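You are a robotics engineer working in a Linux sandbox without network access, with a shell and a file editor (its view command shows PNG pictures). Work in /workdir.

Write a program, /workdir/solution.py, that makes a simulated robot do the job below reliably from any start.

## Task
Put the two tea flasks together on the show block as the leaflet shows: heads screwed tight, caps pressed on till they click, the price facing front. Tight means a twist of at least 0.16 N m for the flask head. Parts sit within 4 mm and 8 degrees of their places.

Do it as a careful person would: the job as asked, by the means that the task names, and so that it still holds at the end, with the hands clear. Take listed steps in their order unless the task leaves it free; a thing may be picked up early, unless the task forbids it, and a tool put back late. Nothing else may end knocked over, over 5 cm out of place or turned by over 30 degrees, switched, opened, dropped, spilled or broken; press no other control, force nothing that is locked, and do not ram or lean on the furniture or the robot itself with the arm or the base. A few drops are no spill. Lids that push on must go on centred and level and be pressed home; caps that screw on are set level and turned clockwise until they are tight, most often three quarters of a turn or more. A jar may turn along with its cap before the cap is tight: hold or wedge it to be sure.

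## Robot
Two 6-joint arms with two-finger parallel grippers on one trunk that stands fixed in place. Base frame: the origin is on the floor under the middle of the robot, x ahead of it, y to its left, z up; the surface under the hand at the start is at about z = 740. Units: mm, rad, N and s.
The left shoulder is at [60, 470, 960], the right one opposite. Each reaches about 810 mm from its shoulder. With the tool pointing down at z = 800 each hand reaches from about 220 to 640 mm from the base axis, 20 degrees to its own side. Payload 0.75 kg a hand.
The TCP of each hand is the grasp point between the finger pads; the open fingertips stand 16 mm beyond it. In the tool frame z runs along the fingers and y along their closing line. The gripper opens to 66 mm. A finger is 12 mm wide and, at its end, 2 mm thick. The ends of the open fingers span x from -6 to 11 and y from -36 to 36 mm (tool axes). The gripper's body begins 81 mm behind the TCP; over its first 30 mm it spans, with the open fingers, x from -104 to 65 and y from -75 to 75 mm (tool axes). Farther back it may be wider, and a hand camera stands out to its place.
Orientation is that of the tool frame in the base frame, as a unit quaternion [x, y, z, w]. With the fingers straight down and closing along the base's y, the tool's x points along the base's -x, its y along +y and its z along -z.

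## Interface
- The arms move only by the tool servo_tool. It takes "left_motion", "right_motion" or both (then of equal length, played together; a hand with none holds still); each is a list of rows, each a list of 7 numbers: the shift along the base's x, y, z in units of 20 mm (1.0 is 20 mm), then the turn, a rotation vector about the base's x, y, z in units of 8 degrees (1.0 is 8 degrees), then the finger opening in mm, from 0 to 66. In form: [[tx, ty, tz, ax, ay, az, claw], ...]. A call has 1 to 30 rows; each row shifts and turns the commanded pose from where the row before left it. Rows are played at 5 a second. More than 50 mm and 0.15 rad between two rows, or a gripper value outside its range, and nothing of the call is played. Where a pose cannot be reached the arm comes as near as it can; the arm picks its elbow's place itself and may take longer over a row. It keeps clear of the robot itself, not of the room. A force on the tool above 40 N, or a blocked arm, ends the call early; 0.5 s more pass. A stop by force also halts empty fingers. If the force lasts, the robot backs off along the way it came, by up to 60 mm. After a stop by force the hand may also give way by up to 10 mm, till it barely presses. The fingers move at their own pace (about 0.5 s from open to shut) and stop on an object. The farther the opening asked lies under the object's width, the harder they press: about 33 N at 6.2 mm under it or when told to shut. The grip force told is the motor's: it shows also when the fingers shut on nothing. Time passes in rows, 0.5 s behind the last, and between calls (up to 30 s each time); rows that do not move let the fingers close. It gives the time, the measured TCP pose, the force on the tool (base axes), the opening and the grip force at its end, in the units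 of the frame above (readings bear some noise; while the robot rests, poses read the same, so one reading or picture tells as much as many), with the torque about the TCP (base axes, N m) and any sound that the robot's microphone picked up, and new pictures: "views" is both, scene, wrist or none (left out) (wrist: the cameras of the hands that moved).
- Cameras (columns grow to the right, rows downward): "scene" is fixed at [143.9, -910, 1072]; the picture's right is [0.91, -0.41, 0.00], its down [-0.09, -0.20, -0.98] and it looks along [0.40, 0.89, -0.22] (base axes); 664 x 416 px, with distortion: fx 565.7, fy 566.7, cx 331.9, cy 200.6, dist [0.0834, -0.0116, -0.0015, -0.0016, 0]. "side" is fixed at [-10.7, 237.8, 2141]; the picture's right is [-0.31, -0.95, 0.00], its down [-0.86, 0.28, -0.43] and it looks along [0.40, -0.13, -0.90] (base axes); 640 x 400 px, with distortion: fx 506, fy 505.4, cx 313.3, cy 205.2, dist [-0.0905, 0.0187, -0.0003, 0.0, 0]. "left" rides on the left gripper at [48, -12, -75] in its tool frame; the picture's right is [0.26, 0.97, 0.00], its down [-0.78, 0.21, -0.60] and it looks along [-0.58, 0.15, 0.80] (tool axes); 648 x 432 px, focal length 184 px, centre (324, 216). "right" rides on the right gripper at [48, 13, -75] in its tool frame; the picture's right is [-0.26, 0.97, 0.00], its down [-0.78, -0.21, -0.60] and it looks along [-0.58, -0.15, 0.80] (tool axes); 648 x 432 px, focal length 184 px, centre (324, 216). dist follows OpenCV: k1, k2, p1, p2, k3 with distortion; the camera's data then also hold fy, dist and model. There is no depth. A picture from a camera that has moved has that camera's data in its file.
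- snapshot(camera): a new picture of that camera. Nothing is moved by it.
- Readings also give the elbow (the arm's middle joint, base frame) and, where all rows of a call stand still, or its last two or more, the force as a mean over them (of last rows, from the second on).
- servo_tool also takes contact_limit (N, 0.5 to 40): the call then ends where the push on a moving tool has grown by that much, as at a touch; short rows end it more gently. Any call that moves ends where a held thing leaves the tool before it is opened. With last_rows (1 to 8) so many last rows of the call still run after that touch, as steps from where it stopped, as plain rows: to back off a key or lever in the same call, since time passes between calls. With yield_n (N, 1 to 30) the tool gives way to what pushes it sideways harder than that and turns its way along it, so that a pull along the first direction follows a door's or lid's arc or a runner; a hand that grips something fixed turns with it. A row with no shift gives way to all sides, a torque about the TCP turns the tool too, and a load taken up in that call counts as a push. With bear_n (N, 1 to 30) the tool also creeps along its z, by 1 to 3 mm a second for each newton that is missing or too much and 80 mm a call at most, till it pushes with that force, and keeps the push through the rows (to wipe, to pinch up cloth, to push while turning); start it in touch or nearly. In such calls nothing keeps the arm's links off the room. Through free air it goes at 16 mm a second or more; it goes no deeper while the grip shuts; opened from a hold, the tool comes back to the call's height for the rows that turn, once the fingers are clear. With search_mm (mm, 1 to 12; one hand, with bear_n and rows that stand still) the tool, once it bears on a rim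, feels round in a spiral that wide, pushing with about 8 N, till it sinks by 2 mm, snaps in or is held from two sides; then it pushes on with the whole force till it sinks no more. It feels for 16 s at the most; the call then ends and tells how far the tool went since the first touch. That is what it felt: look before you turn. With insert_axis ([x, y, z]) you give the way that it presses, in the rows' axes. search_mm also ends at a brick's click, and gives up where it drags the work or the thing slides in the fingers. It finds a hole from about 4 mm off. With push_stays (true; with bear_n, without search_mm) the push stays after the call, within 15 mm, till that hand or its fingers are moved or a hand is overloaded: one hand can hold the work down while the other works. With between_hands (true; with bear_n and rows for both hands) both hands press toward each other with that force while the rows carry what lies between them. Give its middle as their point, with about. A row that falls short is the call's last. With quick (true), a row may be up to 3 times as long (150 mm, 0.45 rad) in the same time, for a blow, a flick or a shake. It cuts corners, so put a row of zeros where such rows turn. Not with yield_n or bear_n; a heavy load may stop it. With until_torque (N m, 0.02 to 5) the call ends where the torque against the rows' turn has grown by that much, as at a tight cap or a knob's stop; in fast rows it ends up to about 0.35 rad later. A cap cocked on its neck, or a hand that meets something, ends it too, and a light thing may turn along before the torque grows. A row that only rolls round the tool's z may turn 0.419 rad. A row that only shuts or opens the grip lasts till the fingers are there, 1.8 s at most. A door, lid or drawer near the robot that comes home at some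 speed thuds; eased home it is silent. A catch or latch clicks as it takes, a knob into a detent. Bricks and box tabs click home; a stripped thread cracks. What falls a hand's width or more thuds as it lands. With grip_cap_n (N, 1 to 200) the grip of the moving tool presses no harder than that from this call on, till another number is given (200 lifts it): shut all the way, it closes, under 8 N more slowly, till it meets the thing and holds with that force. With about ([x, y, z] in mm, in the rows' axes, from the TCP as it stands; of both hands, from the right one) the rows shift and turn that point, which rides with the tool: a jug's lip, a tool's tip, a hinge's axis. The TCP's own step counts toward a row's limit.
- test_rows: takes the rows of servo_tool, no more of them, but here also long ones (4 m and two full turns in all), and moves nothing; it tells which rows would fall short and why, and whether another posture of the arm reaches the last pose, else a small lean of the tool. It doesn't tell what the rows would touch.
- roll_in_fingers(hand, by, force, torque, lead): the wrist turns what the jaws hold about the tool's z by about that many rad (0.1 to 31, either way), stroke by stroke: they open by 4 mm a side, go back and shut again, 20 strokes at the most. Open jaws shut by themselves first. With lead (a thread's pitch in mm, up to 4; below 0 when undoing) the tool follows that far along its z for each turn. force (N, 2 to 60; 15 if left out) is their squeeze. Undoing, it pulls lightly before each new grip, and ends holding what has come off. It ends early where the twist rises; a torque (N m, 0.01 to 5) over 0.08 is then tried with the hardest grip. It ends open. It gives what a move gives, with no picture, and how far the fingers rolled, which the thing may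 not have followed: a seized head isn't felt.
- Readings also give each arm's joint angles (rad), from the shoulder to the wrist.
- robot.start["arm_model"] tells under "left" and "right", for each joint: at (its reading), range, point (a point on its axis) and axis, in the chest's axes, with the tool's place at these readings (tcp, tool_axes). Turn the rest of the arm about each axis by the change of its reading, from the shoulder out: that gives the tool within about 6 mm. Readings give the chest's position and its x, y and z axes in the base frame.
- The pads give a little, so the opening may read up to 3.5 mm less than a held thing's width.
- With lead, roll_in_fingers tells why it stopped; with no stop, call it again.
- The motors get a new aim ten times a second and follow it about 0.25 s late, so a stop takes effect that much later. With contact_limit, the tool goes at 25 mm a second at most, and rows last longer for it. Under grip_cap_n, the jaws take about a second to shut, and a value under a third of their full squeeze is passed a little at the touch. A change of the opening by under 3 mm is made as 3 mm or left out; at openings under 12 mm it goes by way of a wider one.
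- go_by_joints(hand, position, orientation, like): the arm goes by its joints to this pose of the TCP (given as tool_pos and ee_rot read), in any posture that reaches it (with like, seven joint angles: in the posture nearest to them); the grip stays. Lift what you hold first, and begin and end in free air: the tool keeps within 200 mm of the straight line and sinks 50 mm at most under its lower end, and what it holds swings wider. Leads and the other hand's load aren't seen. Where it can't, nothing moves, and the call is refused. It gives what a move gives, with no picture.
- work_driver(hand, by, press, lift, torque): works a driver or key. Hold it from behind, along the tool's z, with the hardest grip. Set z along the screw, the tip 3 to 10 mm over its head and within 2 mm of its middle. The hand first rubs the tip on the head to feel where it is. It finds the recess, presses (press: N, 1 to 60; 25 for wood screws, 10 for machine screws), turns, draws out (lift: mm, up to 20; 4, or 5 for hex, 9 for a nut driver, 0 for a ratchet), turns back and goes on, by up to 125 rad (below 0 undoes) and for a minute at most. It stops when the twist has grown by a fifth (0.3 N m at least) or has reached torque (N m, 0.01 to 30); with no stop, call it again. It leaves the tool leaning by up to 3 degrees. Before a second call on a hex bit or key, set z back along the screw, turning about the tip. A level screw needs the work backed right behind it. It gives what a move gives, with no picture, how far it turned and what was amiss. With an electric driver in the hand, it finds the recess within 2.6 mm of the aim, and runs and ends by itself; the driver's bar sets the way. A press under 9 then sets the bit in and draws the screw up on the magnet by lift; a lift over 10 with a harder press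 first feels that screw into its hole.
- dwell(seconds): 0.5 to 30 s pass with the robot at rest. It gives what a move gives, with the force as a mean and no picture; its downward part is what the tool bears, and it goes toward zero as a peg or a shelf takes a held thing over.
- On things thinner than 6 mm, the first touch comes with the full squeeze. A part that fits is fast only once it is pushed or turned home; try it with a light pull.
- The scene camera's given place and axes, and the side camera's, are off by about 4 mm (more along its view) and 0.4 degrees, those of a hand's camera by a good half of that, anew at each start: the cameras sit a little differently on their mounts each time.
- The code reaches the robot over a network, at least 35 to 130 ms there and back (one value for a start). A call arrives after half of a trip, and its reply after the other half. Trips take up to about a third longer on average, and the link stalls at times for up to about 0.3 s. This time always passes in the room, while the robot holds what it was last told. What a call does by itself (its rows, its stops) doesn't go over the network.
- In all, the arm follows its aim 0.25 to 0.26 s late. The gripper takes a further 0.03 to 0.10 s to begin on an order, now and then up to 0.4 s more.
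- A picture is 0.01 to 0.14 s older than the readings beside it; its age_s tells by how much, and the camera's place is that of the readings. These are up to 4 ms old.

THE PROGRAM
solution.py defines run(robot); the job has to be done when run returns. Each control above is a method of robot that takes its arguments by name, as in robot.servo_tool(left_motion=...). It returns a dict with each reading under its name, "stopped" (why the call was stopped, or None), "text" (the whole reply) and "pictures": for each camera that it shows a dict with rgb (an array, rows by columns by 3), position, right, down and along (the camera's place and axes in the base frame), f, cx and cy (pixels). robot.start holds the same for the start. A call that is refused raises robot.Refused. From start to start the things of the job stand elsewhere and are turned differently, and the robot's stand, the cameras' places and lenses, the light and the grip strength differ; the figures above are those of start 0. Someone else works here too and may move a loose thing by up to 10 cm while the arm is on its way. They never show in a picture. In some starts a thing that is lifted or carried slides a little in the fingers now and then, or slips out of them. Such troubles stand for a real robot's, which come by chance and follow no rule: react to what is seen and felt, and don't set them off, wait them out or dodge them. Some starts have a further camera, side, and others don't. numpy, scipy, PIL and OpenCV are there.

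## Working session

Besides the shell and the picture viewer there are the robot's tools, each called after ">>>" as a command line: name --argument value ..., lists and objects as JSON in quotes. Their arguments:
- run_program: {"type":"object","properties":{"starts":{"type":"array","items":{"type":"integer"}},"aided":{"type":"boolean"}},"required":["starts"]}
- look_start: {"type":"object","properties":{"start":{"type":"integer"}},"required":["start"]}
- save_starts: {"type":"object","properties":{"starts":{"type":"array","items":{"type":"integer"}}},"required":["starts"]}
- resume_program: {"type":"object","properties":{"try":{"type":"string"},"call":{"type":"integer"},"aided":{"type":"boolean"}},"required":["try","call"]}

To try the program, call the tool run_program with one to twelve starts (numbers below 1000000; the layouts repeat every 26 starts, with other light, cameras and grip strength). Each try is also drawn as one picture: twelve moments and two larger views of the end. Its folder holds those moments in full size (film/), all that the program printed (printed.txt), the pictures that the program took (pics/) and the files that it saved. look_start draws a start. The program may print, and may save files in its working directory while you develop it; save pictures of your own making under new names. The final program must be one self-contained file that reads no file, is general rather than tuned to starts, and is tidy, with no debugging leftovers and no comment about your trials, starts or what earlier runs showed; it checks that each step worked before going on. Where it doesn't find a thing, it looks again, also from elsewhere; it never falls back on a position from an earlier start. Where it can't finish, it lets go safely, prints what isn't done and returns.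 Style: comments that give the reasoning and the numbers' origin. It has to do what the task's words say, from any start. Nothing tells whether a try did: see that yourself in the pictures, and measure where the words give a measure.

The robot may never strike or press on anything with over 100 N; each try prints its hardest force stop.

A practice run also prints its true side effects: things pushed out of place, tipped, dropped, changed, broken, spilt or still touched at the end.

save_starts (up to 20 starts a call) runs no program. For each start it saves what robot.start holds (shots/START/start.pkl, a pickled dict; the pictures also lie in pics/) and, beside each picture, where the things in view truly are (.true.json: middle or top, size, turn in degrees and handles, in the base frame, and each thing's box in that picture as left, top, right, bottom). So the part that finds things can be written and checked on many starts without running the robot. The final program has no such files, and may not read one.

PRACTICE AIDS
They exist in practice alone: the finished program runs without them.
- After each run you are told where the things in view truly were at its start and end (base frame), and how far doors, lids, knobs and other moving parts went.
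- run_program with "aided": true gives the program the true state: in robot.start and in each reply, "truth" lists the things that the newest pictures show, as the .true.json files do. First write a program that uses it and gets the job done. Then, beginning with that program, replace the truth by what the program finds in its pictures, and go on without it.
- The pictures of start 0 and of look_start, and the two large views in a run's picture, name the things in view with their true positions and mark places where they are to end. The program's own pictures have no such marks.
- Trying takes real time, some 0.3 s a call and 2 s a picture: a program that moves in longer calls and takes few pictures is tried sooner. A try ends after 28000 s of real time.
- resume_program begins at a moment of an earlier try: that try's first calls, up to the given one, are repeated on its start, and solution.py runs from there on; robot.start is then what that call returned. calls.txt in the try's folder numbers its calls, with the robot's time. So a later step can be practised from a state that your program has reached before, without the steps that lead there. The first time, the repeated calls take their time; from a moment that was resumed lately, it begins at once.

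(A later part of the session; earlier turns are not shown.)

```bash
cd /workdir; wc src/*.py; cat src/a_geom.py src/b_vision.py src/c_kit.py
```

```text
   91   266  2020 src/a_geom.py
  296  2093 16172 src/b_vision.py
  107   828  6386 src/c_kit.py
  340  2511 18380 src/d_arm.py
  173  1251  9603 src/e_find.py
  217  1587 12358 src/f_room.py
  238  1475 11613 src/g_hands.py
  442  2688 22398 src/h_job.py
 1904 12699 98930 total
import collections
import contextlib
import copy
import functools
import itertools

import cv2
import numpy as np
from scipy.spatial import ConvexHull
from scipy.spatial.transform import Rotation

# ----------------------------------------------------------------------------
# Poses are 4 x 4 matrices, lengths are mm.
# ----------------------------------------------------------------------------
EX, EY, EZ = np.eye(3)
DEG = np.pi / 180


def unit(v):
    v = np.asarray(v, float)
    return v / np.maximum(np.linalg.norm(v, axis=-1, keepdims=True), 1e-9)


def rot(vector):
    return Rotation.from_rotvec(vector).as_matrix()


def rotvec(matrix):
    return Rotation.from_matrix(matrix[:3, :3]).as_rotvec()


def pose(t=(0, 0, 0), R=np.eye(3)):
    T = np.eye(4)
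    T[:3, :3], T[:3, 3] = R, t
    return T


def inv(T):
    return pose(-T[:3, :3].T @ T[:3, 3], T[:3, :3].T)


def apply(T, points):
    return np.asarray(points, float) @ T[:3, :3].T + T[:3, 3]


def shifted(T, by):
    return pose(T[:3, 3] + by, T[:3, :3])


def turned(T, vector, about):
    R = rot(vector)
    return pose(R @ (T[:3, 3] - about) + about, R @ T[:3, :3])


def angle_between(a, b):
    return np.arccos(np.clip(unit(a) @ unit(b), -1, 1))


def wrap(angle):
    return (angle + np.pi) % (2 * np.pi) - np.pi


def heading(vector):
    return np.arctan2(vector[1], vector[0])


def twist(T, origin):
    """The shift and the turn that lead from the pose origin to the pose T."""
    return np.r_[T[:3, 3] - origin[:3, 3], rotvec(T[:3, :3] @ origin[:3, :3].T)]


def moved(T, by):
    return pose(T[:3, 3] + by[:3], rot(by[3:]) @ T[:3, :3])


def spin(angle):
    return pose(R=rot(angle * EZ))


def spun_like(T, model):
    """The pose T, turned about its own z to be as like the model as it can."""
    M = T[:3, :3].T @ model[:3, :3]
    return T @ spin(np.arctan2(M[1, 0] - M[0, 1], M[0, 0] + M[1, 1]))


def levelled(T, z):
    return spun_like(pose(np.r_[T[:2, 3], z]), T)


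def lean(T):
    return angle_between(T[:3, 2], EZ)


# ----------------------------------------------------------------------------
# Shapes: what hides what, and which edges a camera should see.
# ----------------------------------------------------------------------------
class Shape:
    """Tubes (round the own z), convex solids and thin rods, with the edges worth matching.

    step is the direction in log-RGB in which the colour changes from the shape to
    whatever lies behind its outline; None where that can go either way.
    """

    def __init__(self, tubes=(), solids=(), rods=(), circles=(), lines=(), flanks=None, step=None):
        self.tubes = list(tubes)                # (inner radius, outer radius, low z, high z)
        self.rods = [(np.asarray(a, float), np.asarray(b, float), radius) for a, b, radius in rods]
        self.solids = [np.asarray(s, float) for s in solids] + [prism(*rod) for rod in self.rods]
        self.planes = [np.unique(ConvexHull(s).equations.round(5), axis=0) for s in self.solids]
        self.circles = list(circles)            # (radius, z)
        self.lines = [np.asarray(line, float) for line in lines]
        self.flanks = [t[1:] for t in self.tubes] if flanks is None else list(flanks)
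        self.step = np.zeros(3) if step is None else unit(step)
        corners = [box((-r, r), (-r, r), (low, high)) for _, r, low, high in self.tubes] + self.solids + self.lines
        self.bounds = np.array([np.vstack(corners).min(0), np.vstack(corners).max(0)])

    def edges(self, eye, spacing):
        """Points and tangents of the edges; the flanks of tubes and rods depend on the eye."""
        points, tangents, lines = [], [], list(self.lines)
        for radius, z in self.circles:
            points.append(circle(radius, z, max(24, int(2 * np.pi * radius / spacing))))
            tangents.append(np.cross(EZ, points[-1]) / radius)
        for radius, low, high in self.flanks:
            if np.hypot(*eye[:2]) > 1.05 * radius:
                for a in heading(eye) + np.array([-1, 1]) * np.arccos(radius / np.hypot(*eye[:2])):
                    x, y = radius * np.cos(a), radius * np.sin(a)
                    lines.append(np.array([[x, y, low], [x, y, high]]))
        for a, b, radius in self.rods:
            lines += [np.array([a, b]) + side * radius * unit(np.cross(b - a, eye - a)) for side in (1, -1)]
        for a, b in lines:
            n = max(2, int(np.linalg.norm(b - a) / spacing))
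            points.append(a + (b - a) * ((np.arange(n) + 0.5) / n)[:, None])
            tangents.append(np.tile(unit(b - a), (n, 1)))
        return (np.vstack(points), np.vstack(tangents)) if points else (np.zeros((0, 3)),) * 2

    def hides(self, points, eye, slack=0.2):
        """Whether the way from each point to the eye runs through the shape, shrunk by slack."""
        way = eye - points
        hidden = np.zeros(len(points), bool)
        with np.errstate(divide='ignore', invalid='ignore'):
            a = (way[:, :2] ** 2).sum(1)
            mid = -(points[:, :2] * way[:, :2]).sum(1) / a
            nearest = (points[:, :2] ** 2).sum(1) - a * mid ** 2
            for inner, outer, low, high in self.tubes:
                t0, t1 = (low + slack - points[:, 2]) / way[:, 2], (high - slack - points[:, 2]) / way[:, 2]
                half = np.sqrt(((outer - slack) ** 2 - nearest) / a)
                enter = np.maximum(np.maximum(np.minimum(t0, t1), mid - half), 0)
                leave = np.minimum(np.minimum(np.maximum(t0, t1), mid + half), 1)
                bore = np.sqrt(((inner + slack) ** 2 - nearest) / a) if inner else np.nan
                hidden |= (enter < leave) & ~((enter > mid - bore) & (leave < mid + bore))
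            for planes in self.planes:
                height, rate = points @ planes[:, :3].T + planes[:, 3] + slack, way @ planes[:, :3].T
                t = -height / np.where(rate == 0, 1e-12, rate)
                hidden |= np.where(rate < 0, t, 0).max(1).clip(0) < np.where(rate >= 0, t, 1).min(1).clip(None, 1)
        return hidden

    def distance(self, points):
        """How far the points are from the shape; negative inside."""
        r, z = np.hypot(points[:, 0], points[:, 1]), points[:, 2]
        nearest = np.full(len(points), np.inf)
        for inner, outer, low, high in self.tubes:
            dr, dz = np.maximum(r - outer, inner - r) if inner else r - outer, np.maximum(low - z, z - high)
            nearest = np.minimum(nearest, np.hypot(dr.clip(0), dz.clip(0)) + np.maximum(dr, dz).clip(None, 0))
        for planes in self.planes:
            nearest = np.minimum(nearest, (points @ planes[:, :3].T + planes[:, 3]).max(1))
        return nearest

    def skin(self, spacing):
        """Points spread over the outside of the shape."""
        points = []
        for _, outer, low, high in self.tubes:
            for z in np.linspace(low, high, 2 + int((high - low) / spacing)):
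                points.append(circle(outer, z, 4 + int(2 * np.pi * outer / spacing)))
        for corners in self.solids:
            for a, b, c in corners[ConvexHull(corners).simplices]:
                n = 1 + int(2 * max(np.linalg.norm([a - b, b - c, c - a], axis=1)) / spacing)
                points.append([(i * a + j * b + (n - i - j) * c) / n for i in range(n + 1) for j in range(n + 1 - i)])
        points = np.vstack(self.solids + points)
        first = np.unique(np.round(points / spacing), axis=0, return_index=True)[1]
        return points[np.union1d(first, np.arange(sum(len(s) for s in self.solids)))]


def circle(radius, z, n):
    a = np.linspace(0, 2 * np.pi, n, endpoint=False)
    return np.c_[radius * np.cos(a), radius * np.sin(a), z + 0 * a]


def prism(a, b, radius):
    rim = Rotation.align_vectors([b - a], [EZ])[0].apply(circle(radius, 0, 8))
    return np.vstack([a + rim, b + rim])


def box(x, y, z):
    return np.array(list(itertools.product(x, y, z)), float)


def loop(corners):
    corners = list(corners)
    return list(zip(corners, corners[1:] + corners[:1]))


def outline(x, y, z):
    return loop([(x[0], y[0], z), (x[1], y[0], z), (x[1], y[1], z), (x[0], y[1], z)])


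class Body:
    def __init__(self, shape, T):
        self.shape, self.T = shape, T

    def hides(self, points, eye, slack=0.2):
        local = np.linalg.inv(self.T)
        points, eye = apply(local, points), apply(local, eye)
        # Only lines of sight that pass the shape's bounding ball need the full test.
        middle, radius = self.shape.bounds.mean(0), np.linalg.norm(np.ptp(self.shape.bounds, axis=0)) / 2
        hidden = np.linalg.norm(np.cross(unit(points - eye), middle - eye), axis=1) < radius + abs(slack)
        if hidden.any():
            hidden[hidden] = self.shape.hides(points[hidden], eye, slack)
        return hidden

    def distance(self, points, cap):
        """Distances of the points from the body, worked out only where they are under cap."""
        local = apply(inv(self.T), points)
        near = ((local > self.shape.bounds[0] - cap) & (local < self.shape.bounds[1] + cap)).all(1)
        result = np.full(len(points), float(cap))
        result[near] = self.shape.distance(local[near]).clip(None, cap)
        return result


class Picture:
    """One camera picture; T is the camera's pose (right, down, along) as far as it is known."""

    def __init__(self, data):
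        self.rgb = cv2.GaussianBlur(np.asarray(data['rgb'], np.float32), (0, 0), 0.6)
        # In logarithms a shadow shifts all three colours alike and exposure drops out.
        self.log = np.log(self.rgb + 12)
        axes = Rotation.from_matrix(np.array([data['right'], data['down'], data['along']]).T)
        self.T = pose(data['position'], axes.as_matrix())
        self.f = np.array([data['f'], data.get('fy', data['f'])])
        self.centre = np.array([data['cx'], data['cy']]) - 0.5      # counted from the first pixel's middle
        self.dist = data.get('dist')
        self.size = np.array(self.rgb.shape[1::-1])
        self.screens, self.other_arm = [], []   # the robot's bodies in the way; the first ride with this camera

    @property
    def eye(self):
        return self.T[:3, 3]

    def project(self, points):
        p = apply(inv(self.T), points)
        xy = p[..., :2] / np.maximum(p[..., 2:], 1e-3)
        if self.dist is not None:
            k1, k2, p1, p2, k3 = self.dist
            xy = xy.clip(-1.2, 1.2)             # the lens polynomial folds back far outside the picture
            x, y = xy[..., 0], xy[..., 1]
            r2 = x * x + y * y
            gain = 1 + r2 * (k1 + r2 * (k2 + r2 * k3))
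            xy = np.stack([x * gain + 2 * p1 * x * y + p2 * (r2 + 2 * x * x),
                           y * gain + 2 * p2 * x * y + p1 * (r2 + 2 * y * y)], -1)
        return xy * self.f + self.centre

    def shows(self, uv, margin=3):
        return ((uv > margin) & (uv < self.size - 1 - margin)).all(-1)

    def sees(self, points, things=(), slack=-0.5):
        """Whether the points are in the picture, and behind neither the robot nor the things."""
        seen = self.shows(self.project(points))
        for body in self.screens:
            seen[seen] = ~body.hides(apply(inv(self.T), points[seen]), np.zeros(3), min(slack, -1.0))
        for body in [*things, *self.other_arm]:
            seen[seen] = ~body.hides(points[seen], self.eye, slack)
        return seen

    def at(self, image, uv):
        flat = np.asarray(uv, np.float32).reshape(-1, 2)
        pad = np.zeros((1000 - len(flat) % 1000, 2), np.float32)    # remap wants a 2-D map of modest size
        grid = np.vstack([flat, pad]).reshape(-1, 1000, 2)
        out = cv2.remap(image, grid, None, cv2.INTER_LINEAR, borderMode=cv2.BORDER_REPLICATE)
        return out.reshape(-1, *image.shape[2:])[:len(flat)].reshape(*np.shape(uv)[:-1], *image.shape[2:])


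class Edges:
    """The edges of some bodies that a picture should show, and the colour steps found across them."""

    def __init__(self, picture, bodies, others, reach, outlines_only=False, gap_px=3.0):
        self.picture, eye = picture, picture.eye
        points, tangents, steps, owners = [], [], [], []
        for k, body in enumerate(bodies):
            local = apply(np.linalg.inv(body.T), eye)
            p, t = body.shape.edges(local, max(1.0, gap_px * np.linalg.norm(local) / picture.f[0]))
            # An edge with the shape on just one side of it is part of the outline.
            side, far = 0.8 * unit(np.cross(t, p - local)), local + 3 * (p - local)
            inside = (body.shape.hides(far + 3 * side, local, 0).astype(int)
                      - body.shape.hides(far - 3 * side, local, 0))
            if not (body.shape.tubes or body.shape.solids):
                inside[:] = 1                   # bare lines are listed with the inside on their left
            keep = (inside != 0) if outlines_only else np.ones(len(p), bool)
            points.append(apply(body.T, p[keep]))
            tangents.append(t[keep] @ body.T[:3, :3].T)
            steps.append(inside[keep, None] * body.shape.step * np.linalg.det(body.T))
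            owners.append(np.full(keep.sum(), k))
        points, tangents, steps, owners = (np.concatenate(a) for a in (points, tangents, steps, owners))
        seen = picture.sees(points, others)
        for body in bodies:
            seen[seen] = ~body.hides(points[seen], eye)
        self.points, self.steps, self.owners = points[seen], steps[seen], owners[seen]
        self.uv = picture.project(self.points)
        along = unit(picture.project(self.points + 0.1 * tangents[seen]) - self.uv)
        self.normals = np.c_[-along[:, 1], along[:, 0]]
        self.search(along, reach)

    def search(self, along, reach):
        """Up to six colour steps within reach of each point, to a fraction of a pixel."""
        picture = self.picture
        s = np.arange(-reach - 2, reach + 2.1, 0.5 if reach < 8 else 1.0)
        k = int(round(1 / (s[1] - s[0])))
        uv = self.uv[:, None] + s[:, None] * self.normals[:, None]
        profile = sum(picture.at(picture.rgb, uv + d * along[:, None]) for d in (-1.2, 0, 1.2)) / 3
        # Differences of the plain values put an edge where it is; dividing by the brightness
        # a little farther off on both sides weighs it the same in light and in shade.
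        level = cv2.blur(profile, (6 * k + 1, 1))[:, k:-k] + 12 if len(uv) else profile[:, k:-k]
        change = (profile[:, 2 * k:] - profile[:, :-2 * k]) / level
        signed = self.steps.any(1)[:, None]
        strength = np.where(signed, (change * self.steps[:, None]).sum(2), np.linalg.norm(change, axis=2))
        before, here, after = strength[:, :-2], strength[:, 1:-1], strength[:, 2:]
        peak = (here > before) & (here >= after) & (here > 0.02) & picture.shows(uv[:, k + 1:-k - 1], 1)
        place = s[k + 1:-k - 1] + (after - before) / np.maximum(2 * here - before - after, 1e-6) / (2 * k)
        best = np.argsort(-np.where(peak, here, 0), axis=1)[:, :6]
        self.offsets = np.take_along_axis(place, best, 1)
        found = np.take_along_axis(np.where(peak, here, 0), best, 1)
        self.weights = found ** 2 / (found ** 2 + 0.1 ** 2)     # grain stays under 0.05, true edges pass 0.1

    def shift(self, move):
        return ((self.picture.project(apply(move, self.points)) - self.uv) * self.normals).sum(1)

    def pull(self, shift, sigma):
        """How sure each point is to have its edge nearby, and how far off that lies (pixels)."""
        miss = self.offsets - shift[:, None]
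        vote = self.weights * np.exp(-0.5 * (miss / sigma) ** 2)
        total = vote.sum(1)
        return total / (total + 0.15), (vote * miss).sum(1) / np.maximum(total, 1e-9)

    def support(self, shift=0.0, sigma=1.0):
        miss = self.offsets - np.reshape(shift, (-1, 1))
        return (self.weights * np.exp(-0.5 * (miss / sigma) ** 2)).max(1, initial=0)


def freedom(shift=(0, 0, 0), turn=(0, 0, 0), axes=np.eye(3)):
    """One column (shift, turn) for each way that a thing may be off, scaled to one sigma (mm, degrees)."""
    B = np.zeros((6, 6))
    B[:3, :3], B[3:, 3:] = axes * np.broadcast_to(shift, 3), axes * np.broadcast_to(turn, 3) * DEG
    return B[:, B.any(0)]


class Fit:
    """The rigid move that lays the bodies' edges on those in the pictures.

    stages are (search reach in pixels, outlines only). Each stage shares every point out
    among the steps found near it, with a window that narrows from round to round.
    """

    def __init__(self, pictures, bodies, others, about, free, stages=((6, False), (3, False)), start=None):
        def move(a):
            twist = free @ a
            return shifted(turned(np.eye(4), twist[3:], about), twist[:3])

        a = np.zeros(free.shape[1]) if start is None else np.array(start, float)
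        for reach, outlines_only in stages:
            placed = [Body(b.shape, move(a) @ b.T) for b in bodies]
            self.edges = [Edges(p, placed, others, reach, outlines_only) for p in pictures]
            back = inv(move(a))
            shifts = [e.shift(np.eye(4)) for e in self.edges]
            slopes = [np.stack([e.shift(move(a + 0.01 * d) @ back) / 0.01 for d in np.eye(len(a))], 1)
                      for e in self.edges]
            for sigma in np.geomspace(reach / 2, max(0.6, reach / 10), 8):
                info, gradient = np.eye(len(a)), -a
                for e, shift, J in zip(self.edges, shifts, slopes):
                    sure, miss = e.pull(shift, sigma)
                    # Neighbouring points err together, so each counts as if twice as noisy.
                    w = sure / (2 * sigma) ** 2
                    info, gradient = info + (J.T * w) @ J, gradient + J.T @ (w * miss)
                a = a + np.linalg.solve(info, gradient)
                shifts = [e.shift(move(a) @ back) for e in self.edges]
        self.move, self.a, self.doubt = move(a), a, np.linalg.inv(info)
        self.covariance = free @ self.doubt @ free.T
        self.supports = [e.support(shift) for e, shift in zip(self.edges, shifts)]
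        self.count = sum(len(s) for s in self.supports)
        self.total = sum(s.sum() for s in self.supports)
        self.support = self.total / max(self.count, 1)


# ----------------------------------------------------------------------------
# The kit. All sizes were measured in close-up pictures. Places are given in the
# kit's own frame: on the floor under the middle of the show block, x away from
# the robot, y to its left. Where that frame lies is found anew in every run.
# ----------------------------------------------------------------------------
TABLE_TOP, BOARD_TOP, BLOCK_TOP = 740.0, 748.0, 758.3
BOARD_X, BOARD_Y = (-192.3, 146.2), (-429.3, 429.3)
BLOCK_X, BLOCK_Y = (-62.3, 62.3), (-115.0, 115.0)
SEATS = {1: (15.6, 60.1, BLOCK_TOP), -1: (15.6, -60.1, BLOCK_TOP)}      # by side: 1 is left, -1 is right
SLOT = (-44.2, 0.0, BLOCK_TOP)
STANDS = {1: (-102.5, 175.0, BOARD_TOP), -1: (-102.5, -175.0, BOARD_TOP)}
HOLDER = (-147.5, 0.0, BOARD_TOP)

# The board is blue and all around it is wood, which gives its outline a known colour step.
BOARD = Body(Shape(solids=[box(BOARD_X, BOARD_Y, (-1, 0))], lines=outline(BOARD_X, BOARD_Y, 0), step=(1, 0, -1)),
             pose((0, 0, BOARD_TOP)))
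BLOCK = Body(Shape(solids=[box(BLOCK_X, BLOCK_Y, (BOARD_TOP, BLOCK_TOP))], step=(-1, 0, 1),
                   lines=outline(BLOCK_X, BLOCK_Y, BOARD_TOP) + outline(BLOCK_X, BLOCK_Y, BLOCK_TOP)), pose())
SEAT = Shape(tubes=[(32.1, 36.5, 0, 8.5)], circles=[(r, z) for r in (32.1, 36.5) for z in (0.1, 8.5)])
SLOT_WALLS = Shape(solids=[box((2.1 * s, 7 * s), (-33.5, 33.5), (0, 10.2)) for s in (1, -1)]
                   + [box((-7, 7), (29.5 * s, 33.5 * s), (0, 10.2)) for s in (1, -1)],
                   lines=outline((-7, 7), (-33.5, 33.5), 0.1) + outline((-2.1, 2.1), (-29.5, 29.5), 10.2))
SHOW_BLOCK = [BLOCK, Body(SLOT_WALLS, pose(SLOT))] + [Body(SEAT, pose(place)) for place in SEATS.values()]

TABLE = Body(Shape(solids=[box((-900, 900), (-1200, 1200), (600, TABLE_TOP)),
                           box(BOARD_X, BOARD_Y, (TABLE_TOP, BOARD_TOP - 1))]), pose())
LEAFLET = Body(Shape(lines=loop([(161, 210, 746), (161, -210, 746), (305, -210, 1005), (305, 210, 1005)]),
                     step=(-1, -1, -1)), pose())
FITTINGS = [Body(Shape(solids=[box((-5, 5), (-21, 21), (0, 9))]), pose(HOLDER))]
FITTINGS += [Body(Shape(tubes=[(0, 25, 0, 7.5), (0, 17, 0, 13)]), pose(place)) for place in STANDS.values()]


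def easel(margin):
    """The leaflet and its easel as an obstacle."""
    profile = (157 - margin, 740), (157 - margin, 748), (303 - margin, 1010), (330, 1010), (400, 740)
    return Shape(solids=[[(x, y, z) for x, z in profile for y in (-210 - margin, 210 + margin)]])


class Kind:
    """A sort of part. Its frame is at the middle of its underside, z up when it stands as it should."""

    def __init__(self, name, shape, width, grip_height, grip_force, round_=True):
        self.name, self.shape, self.round = name, shape, round_
        self.width, self.grip_height, self.grip_force = width, grip_height, grip_force
        self.height = shape.bounds[1, 2]
        self.skin = shape.skin(8)
        points = np.random.default_rng(0).uniform(*shape.bounds, (4000, 3))
        self.inside = points[shape.distance(points) < 0][:150]


BOOT = Kind('boot', Shape(tubes=[(27.6, 29.4, 1.5, 25.7), (0, 28, 0, 3)], flanks=[(29.4, 1.5, 25.7)],
                          circles=[(29.4, 25.7), (27.6, 25.7), (29, 0.5)]), 58.8, 21, 12)
FLASK = Kind('flask', Shape(tubes=[(0, 26, 3.4, 106), (0, 22.6, 0, 3.4), (0, 23.6, 106, 112), (17.9, 19.5, 112, 130)],
                            flanks=[(26, 3.4, 106), (19.5, 119, 129)],
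                            circles=[(25, 1.1), (23.6, 112), (17.9, 130), (19.5, 130)]), 52, 70, 25)
LOOP = Kind('loop', Shape(rods=[((27, 8.3 * s, 3.1), (41, 8.9 * s, 3.1), 2.4) for s in (1, -1)]
                          + [((46.7, -4, 3.1), (46.7, 4, 3.1), 2.4)]), 22, 4, 0, round_=False)
RING = Kind('carry ring', Shape(tubes=[(21.2, 27.3, 0, 6)], rods=LOOP.shape.rods,
                                circles=[(27.3, 6), (21.2, 6), (27.3, 0.1)]), 54.6, 4, 12, round_=False)
STRAINER = Kind('strainer', Shape(tubes=[(0, 16.2, 4, 42), (0, 12.5, 0, 4), (15.1, 20.1, 42, 50)],
                                  flanks=[(16.2, 5, 42), (20.1, 42, 50)],
                                  circles=[(20.1, 50), (15.1, 50), (20.1, 42), (14.9, 1.3)]), 40.2, 48.5, 12)
HEAD = Kind('head', Shape(tubes=[(0, 25.85, 0, 23.5), (6.4, 10.7, 23.5, 36.6)],
                          circles=[(25.85, 0.1), (25.85, 23.5), (10.7, 36.6), (6.4, 36.6)]), 51.7, 14, 30)
CAP = Kind('cap', Shape(tubes=[(0, 17.05, 0, 14.3), (0, 14.2, 14.3, 18)], flanks=[(17.05, 0, 14.3)],
                        circles=[(17.05, 0.1), (17.05, 14.3), (14.2, 18)]), 34.1, 11, 20)
SIGN_X, SIGN_Y = (-1.5, 1.5), (-29, 29)
PRICE_LABEL = loop([(-1.6, -27.1, 11.5), (-1.6, 27.1, 11.5), (-1.6, 27.1, 45.9), (-1.6, -27.1, 45.9)])  # on the front only
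SIGN = Kind('price sign', Shape(solids=[box(SIGN_X, SIGN_Y, (0, 48))],
                                lines=PRICE_LABEL + outline(SIGN_X, SIGN_Y, 48) + outline(SIGN_X, SIGN_Y, 0.1)
                                + [((x, y, 0), (x, y, 48)) for x in SIGN_X for y in SIGN_Y]),
            58, 36, 6, round_=False)


# In the leaflet's order: what each part goes on (None: the block), how high over that one's
# underside it ends, and how far it sinks from where it can first touch.
STACK = {BOOT: (None, 1.7, 6.8), FLASK: (BOOT, 4.0, 21.7), RING: (FLASK, 112.0, 17.6), STRAINER: (FLASK, 87.6, 42.0),
         HEAD: (FLASK, 124.0, 13.6), CAP: (HEAD, 26.3, 10.3), SIGN: (None, 1.7, 11.3)}
HEAD_TRAVEL, CAP_TRAVEL = 4.5, 1.8      # how much farther they sink till screwed tight and clicked on
PITCH = 3.0


class Part(Body):
    def __init__(self, kind, side, colour, T=None):
        super().__init__(kind.shape, T)
        self.kind, self.side, self.colour = kind, side, colour
        self.name = {1: 'left ', -1: 'right ', 0: ''}[side] + kind.name
        self.unplace()
        self.not_at = []                        # places where a closer look did not bear it out

    def unplace(self):
        self.offered = self.placed = self.threaded = self.tight = self.finished = False
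        self.sunk = 0.0

    def sink_to(self, depth):
        self.T, self.sunk = shifted(self.T, (self.sunk - depth) * EZ), depth

    def at(self, T):
        other = copy.copy(self)
        other.T = T
        return other

    @property
    def middle(self):
        return apply(self.T, self.kind.height / 2 * EZ)
```

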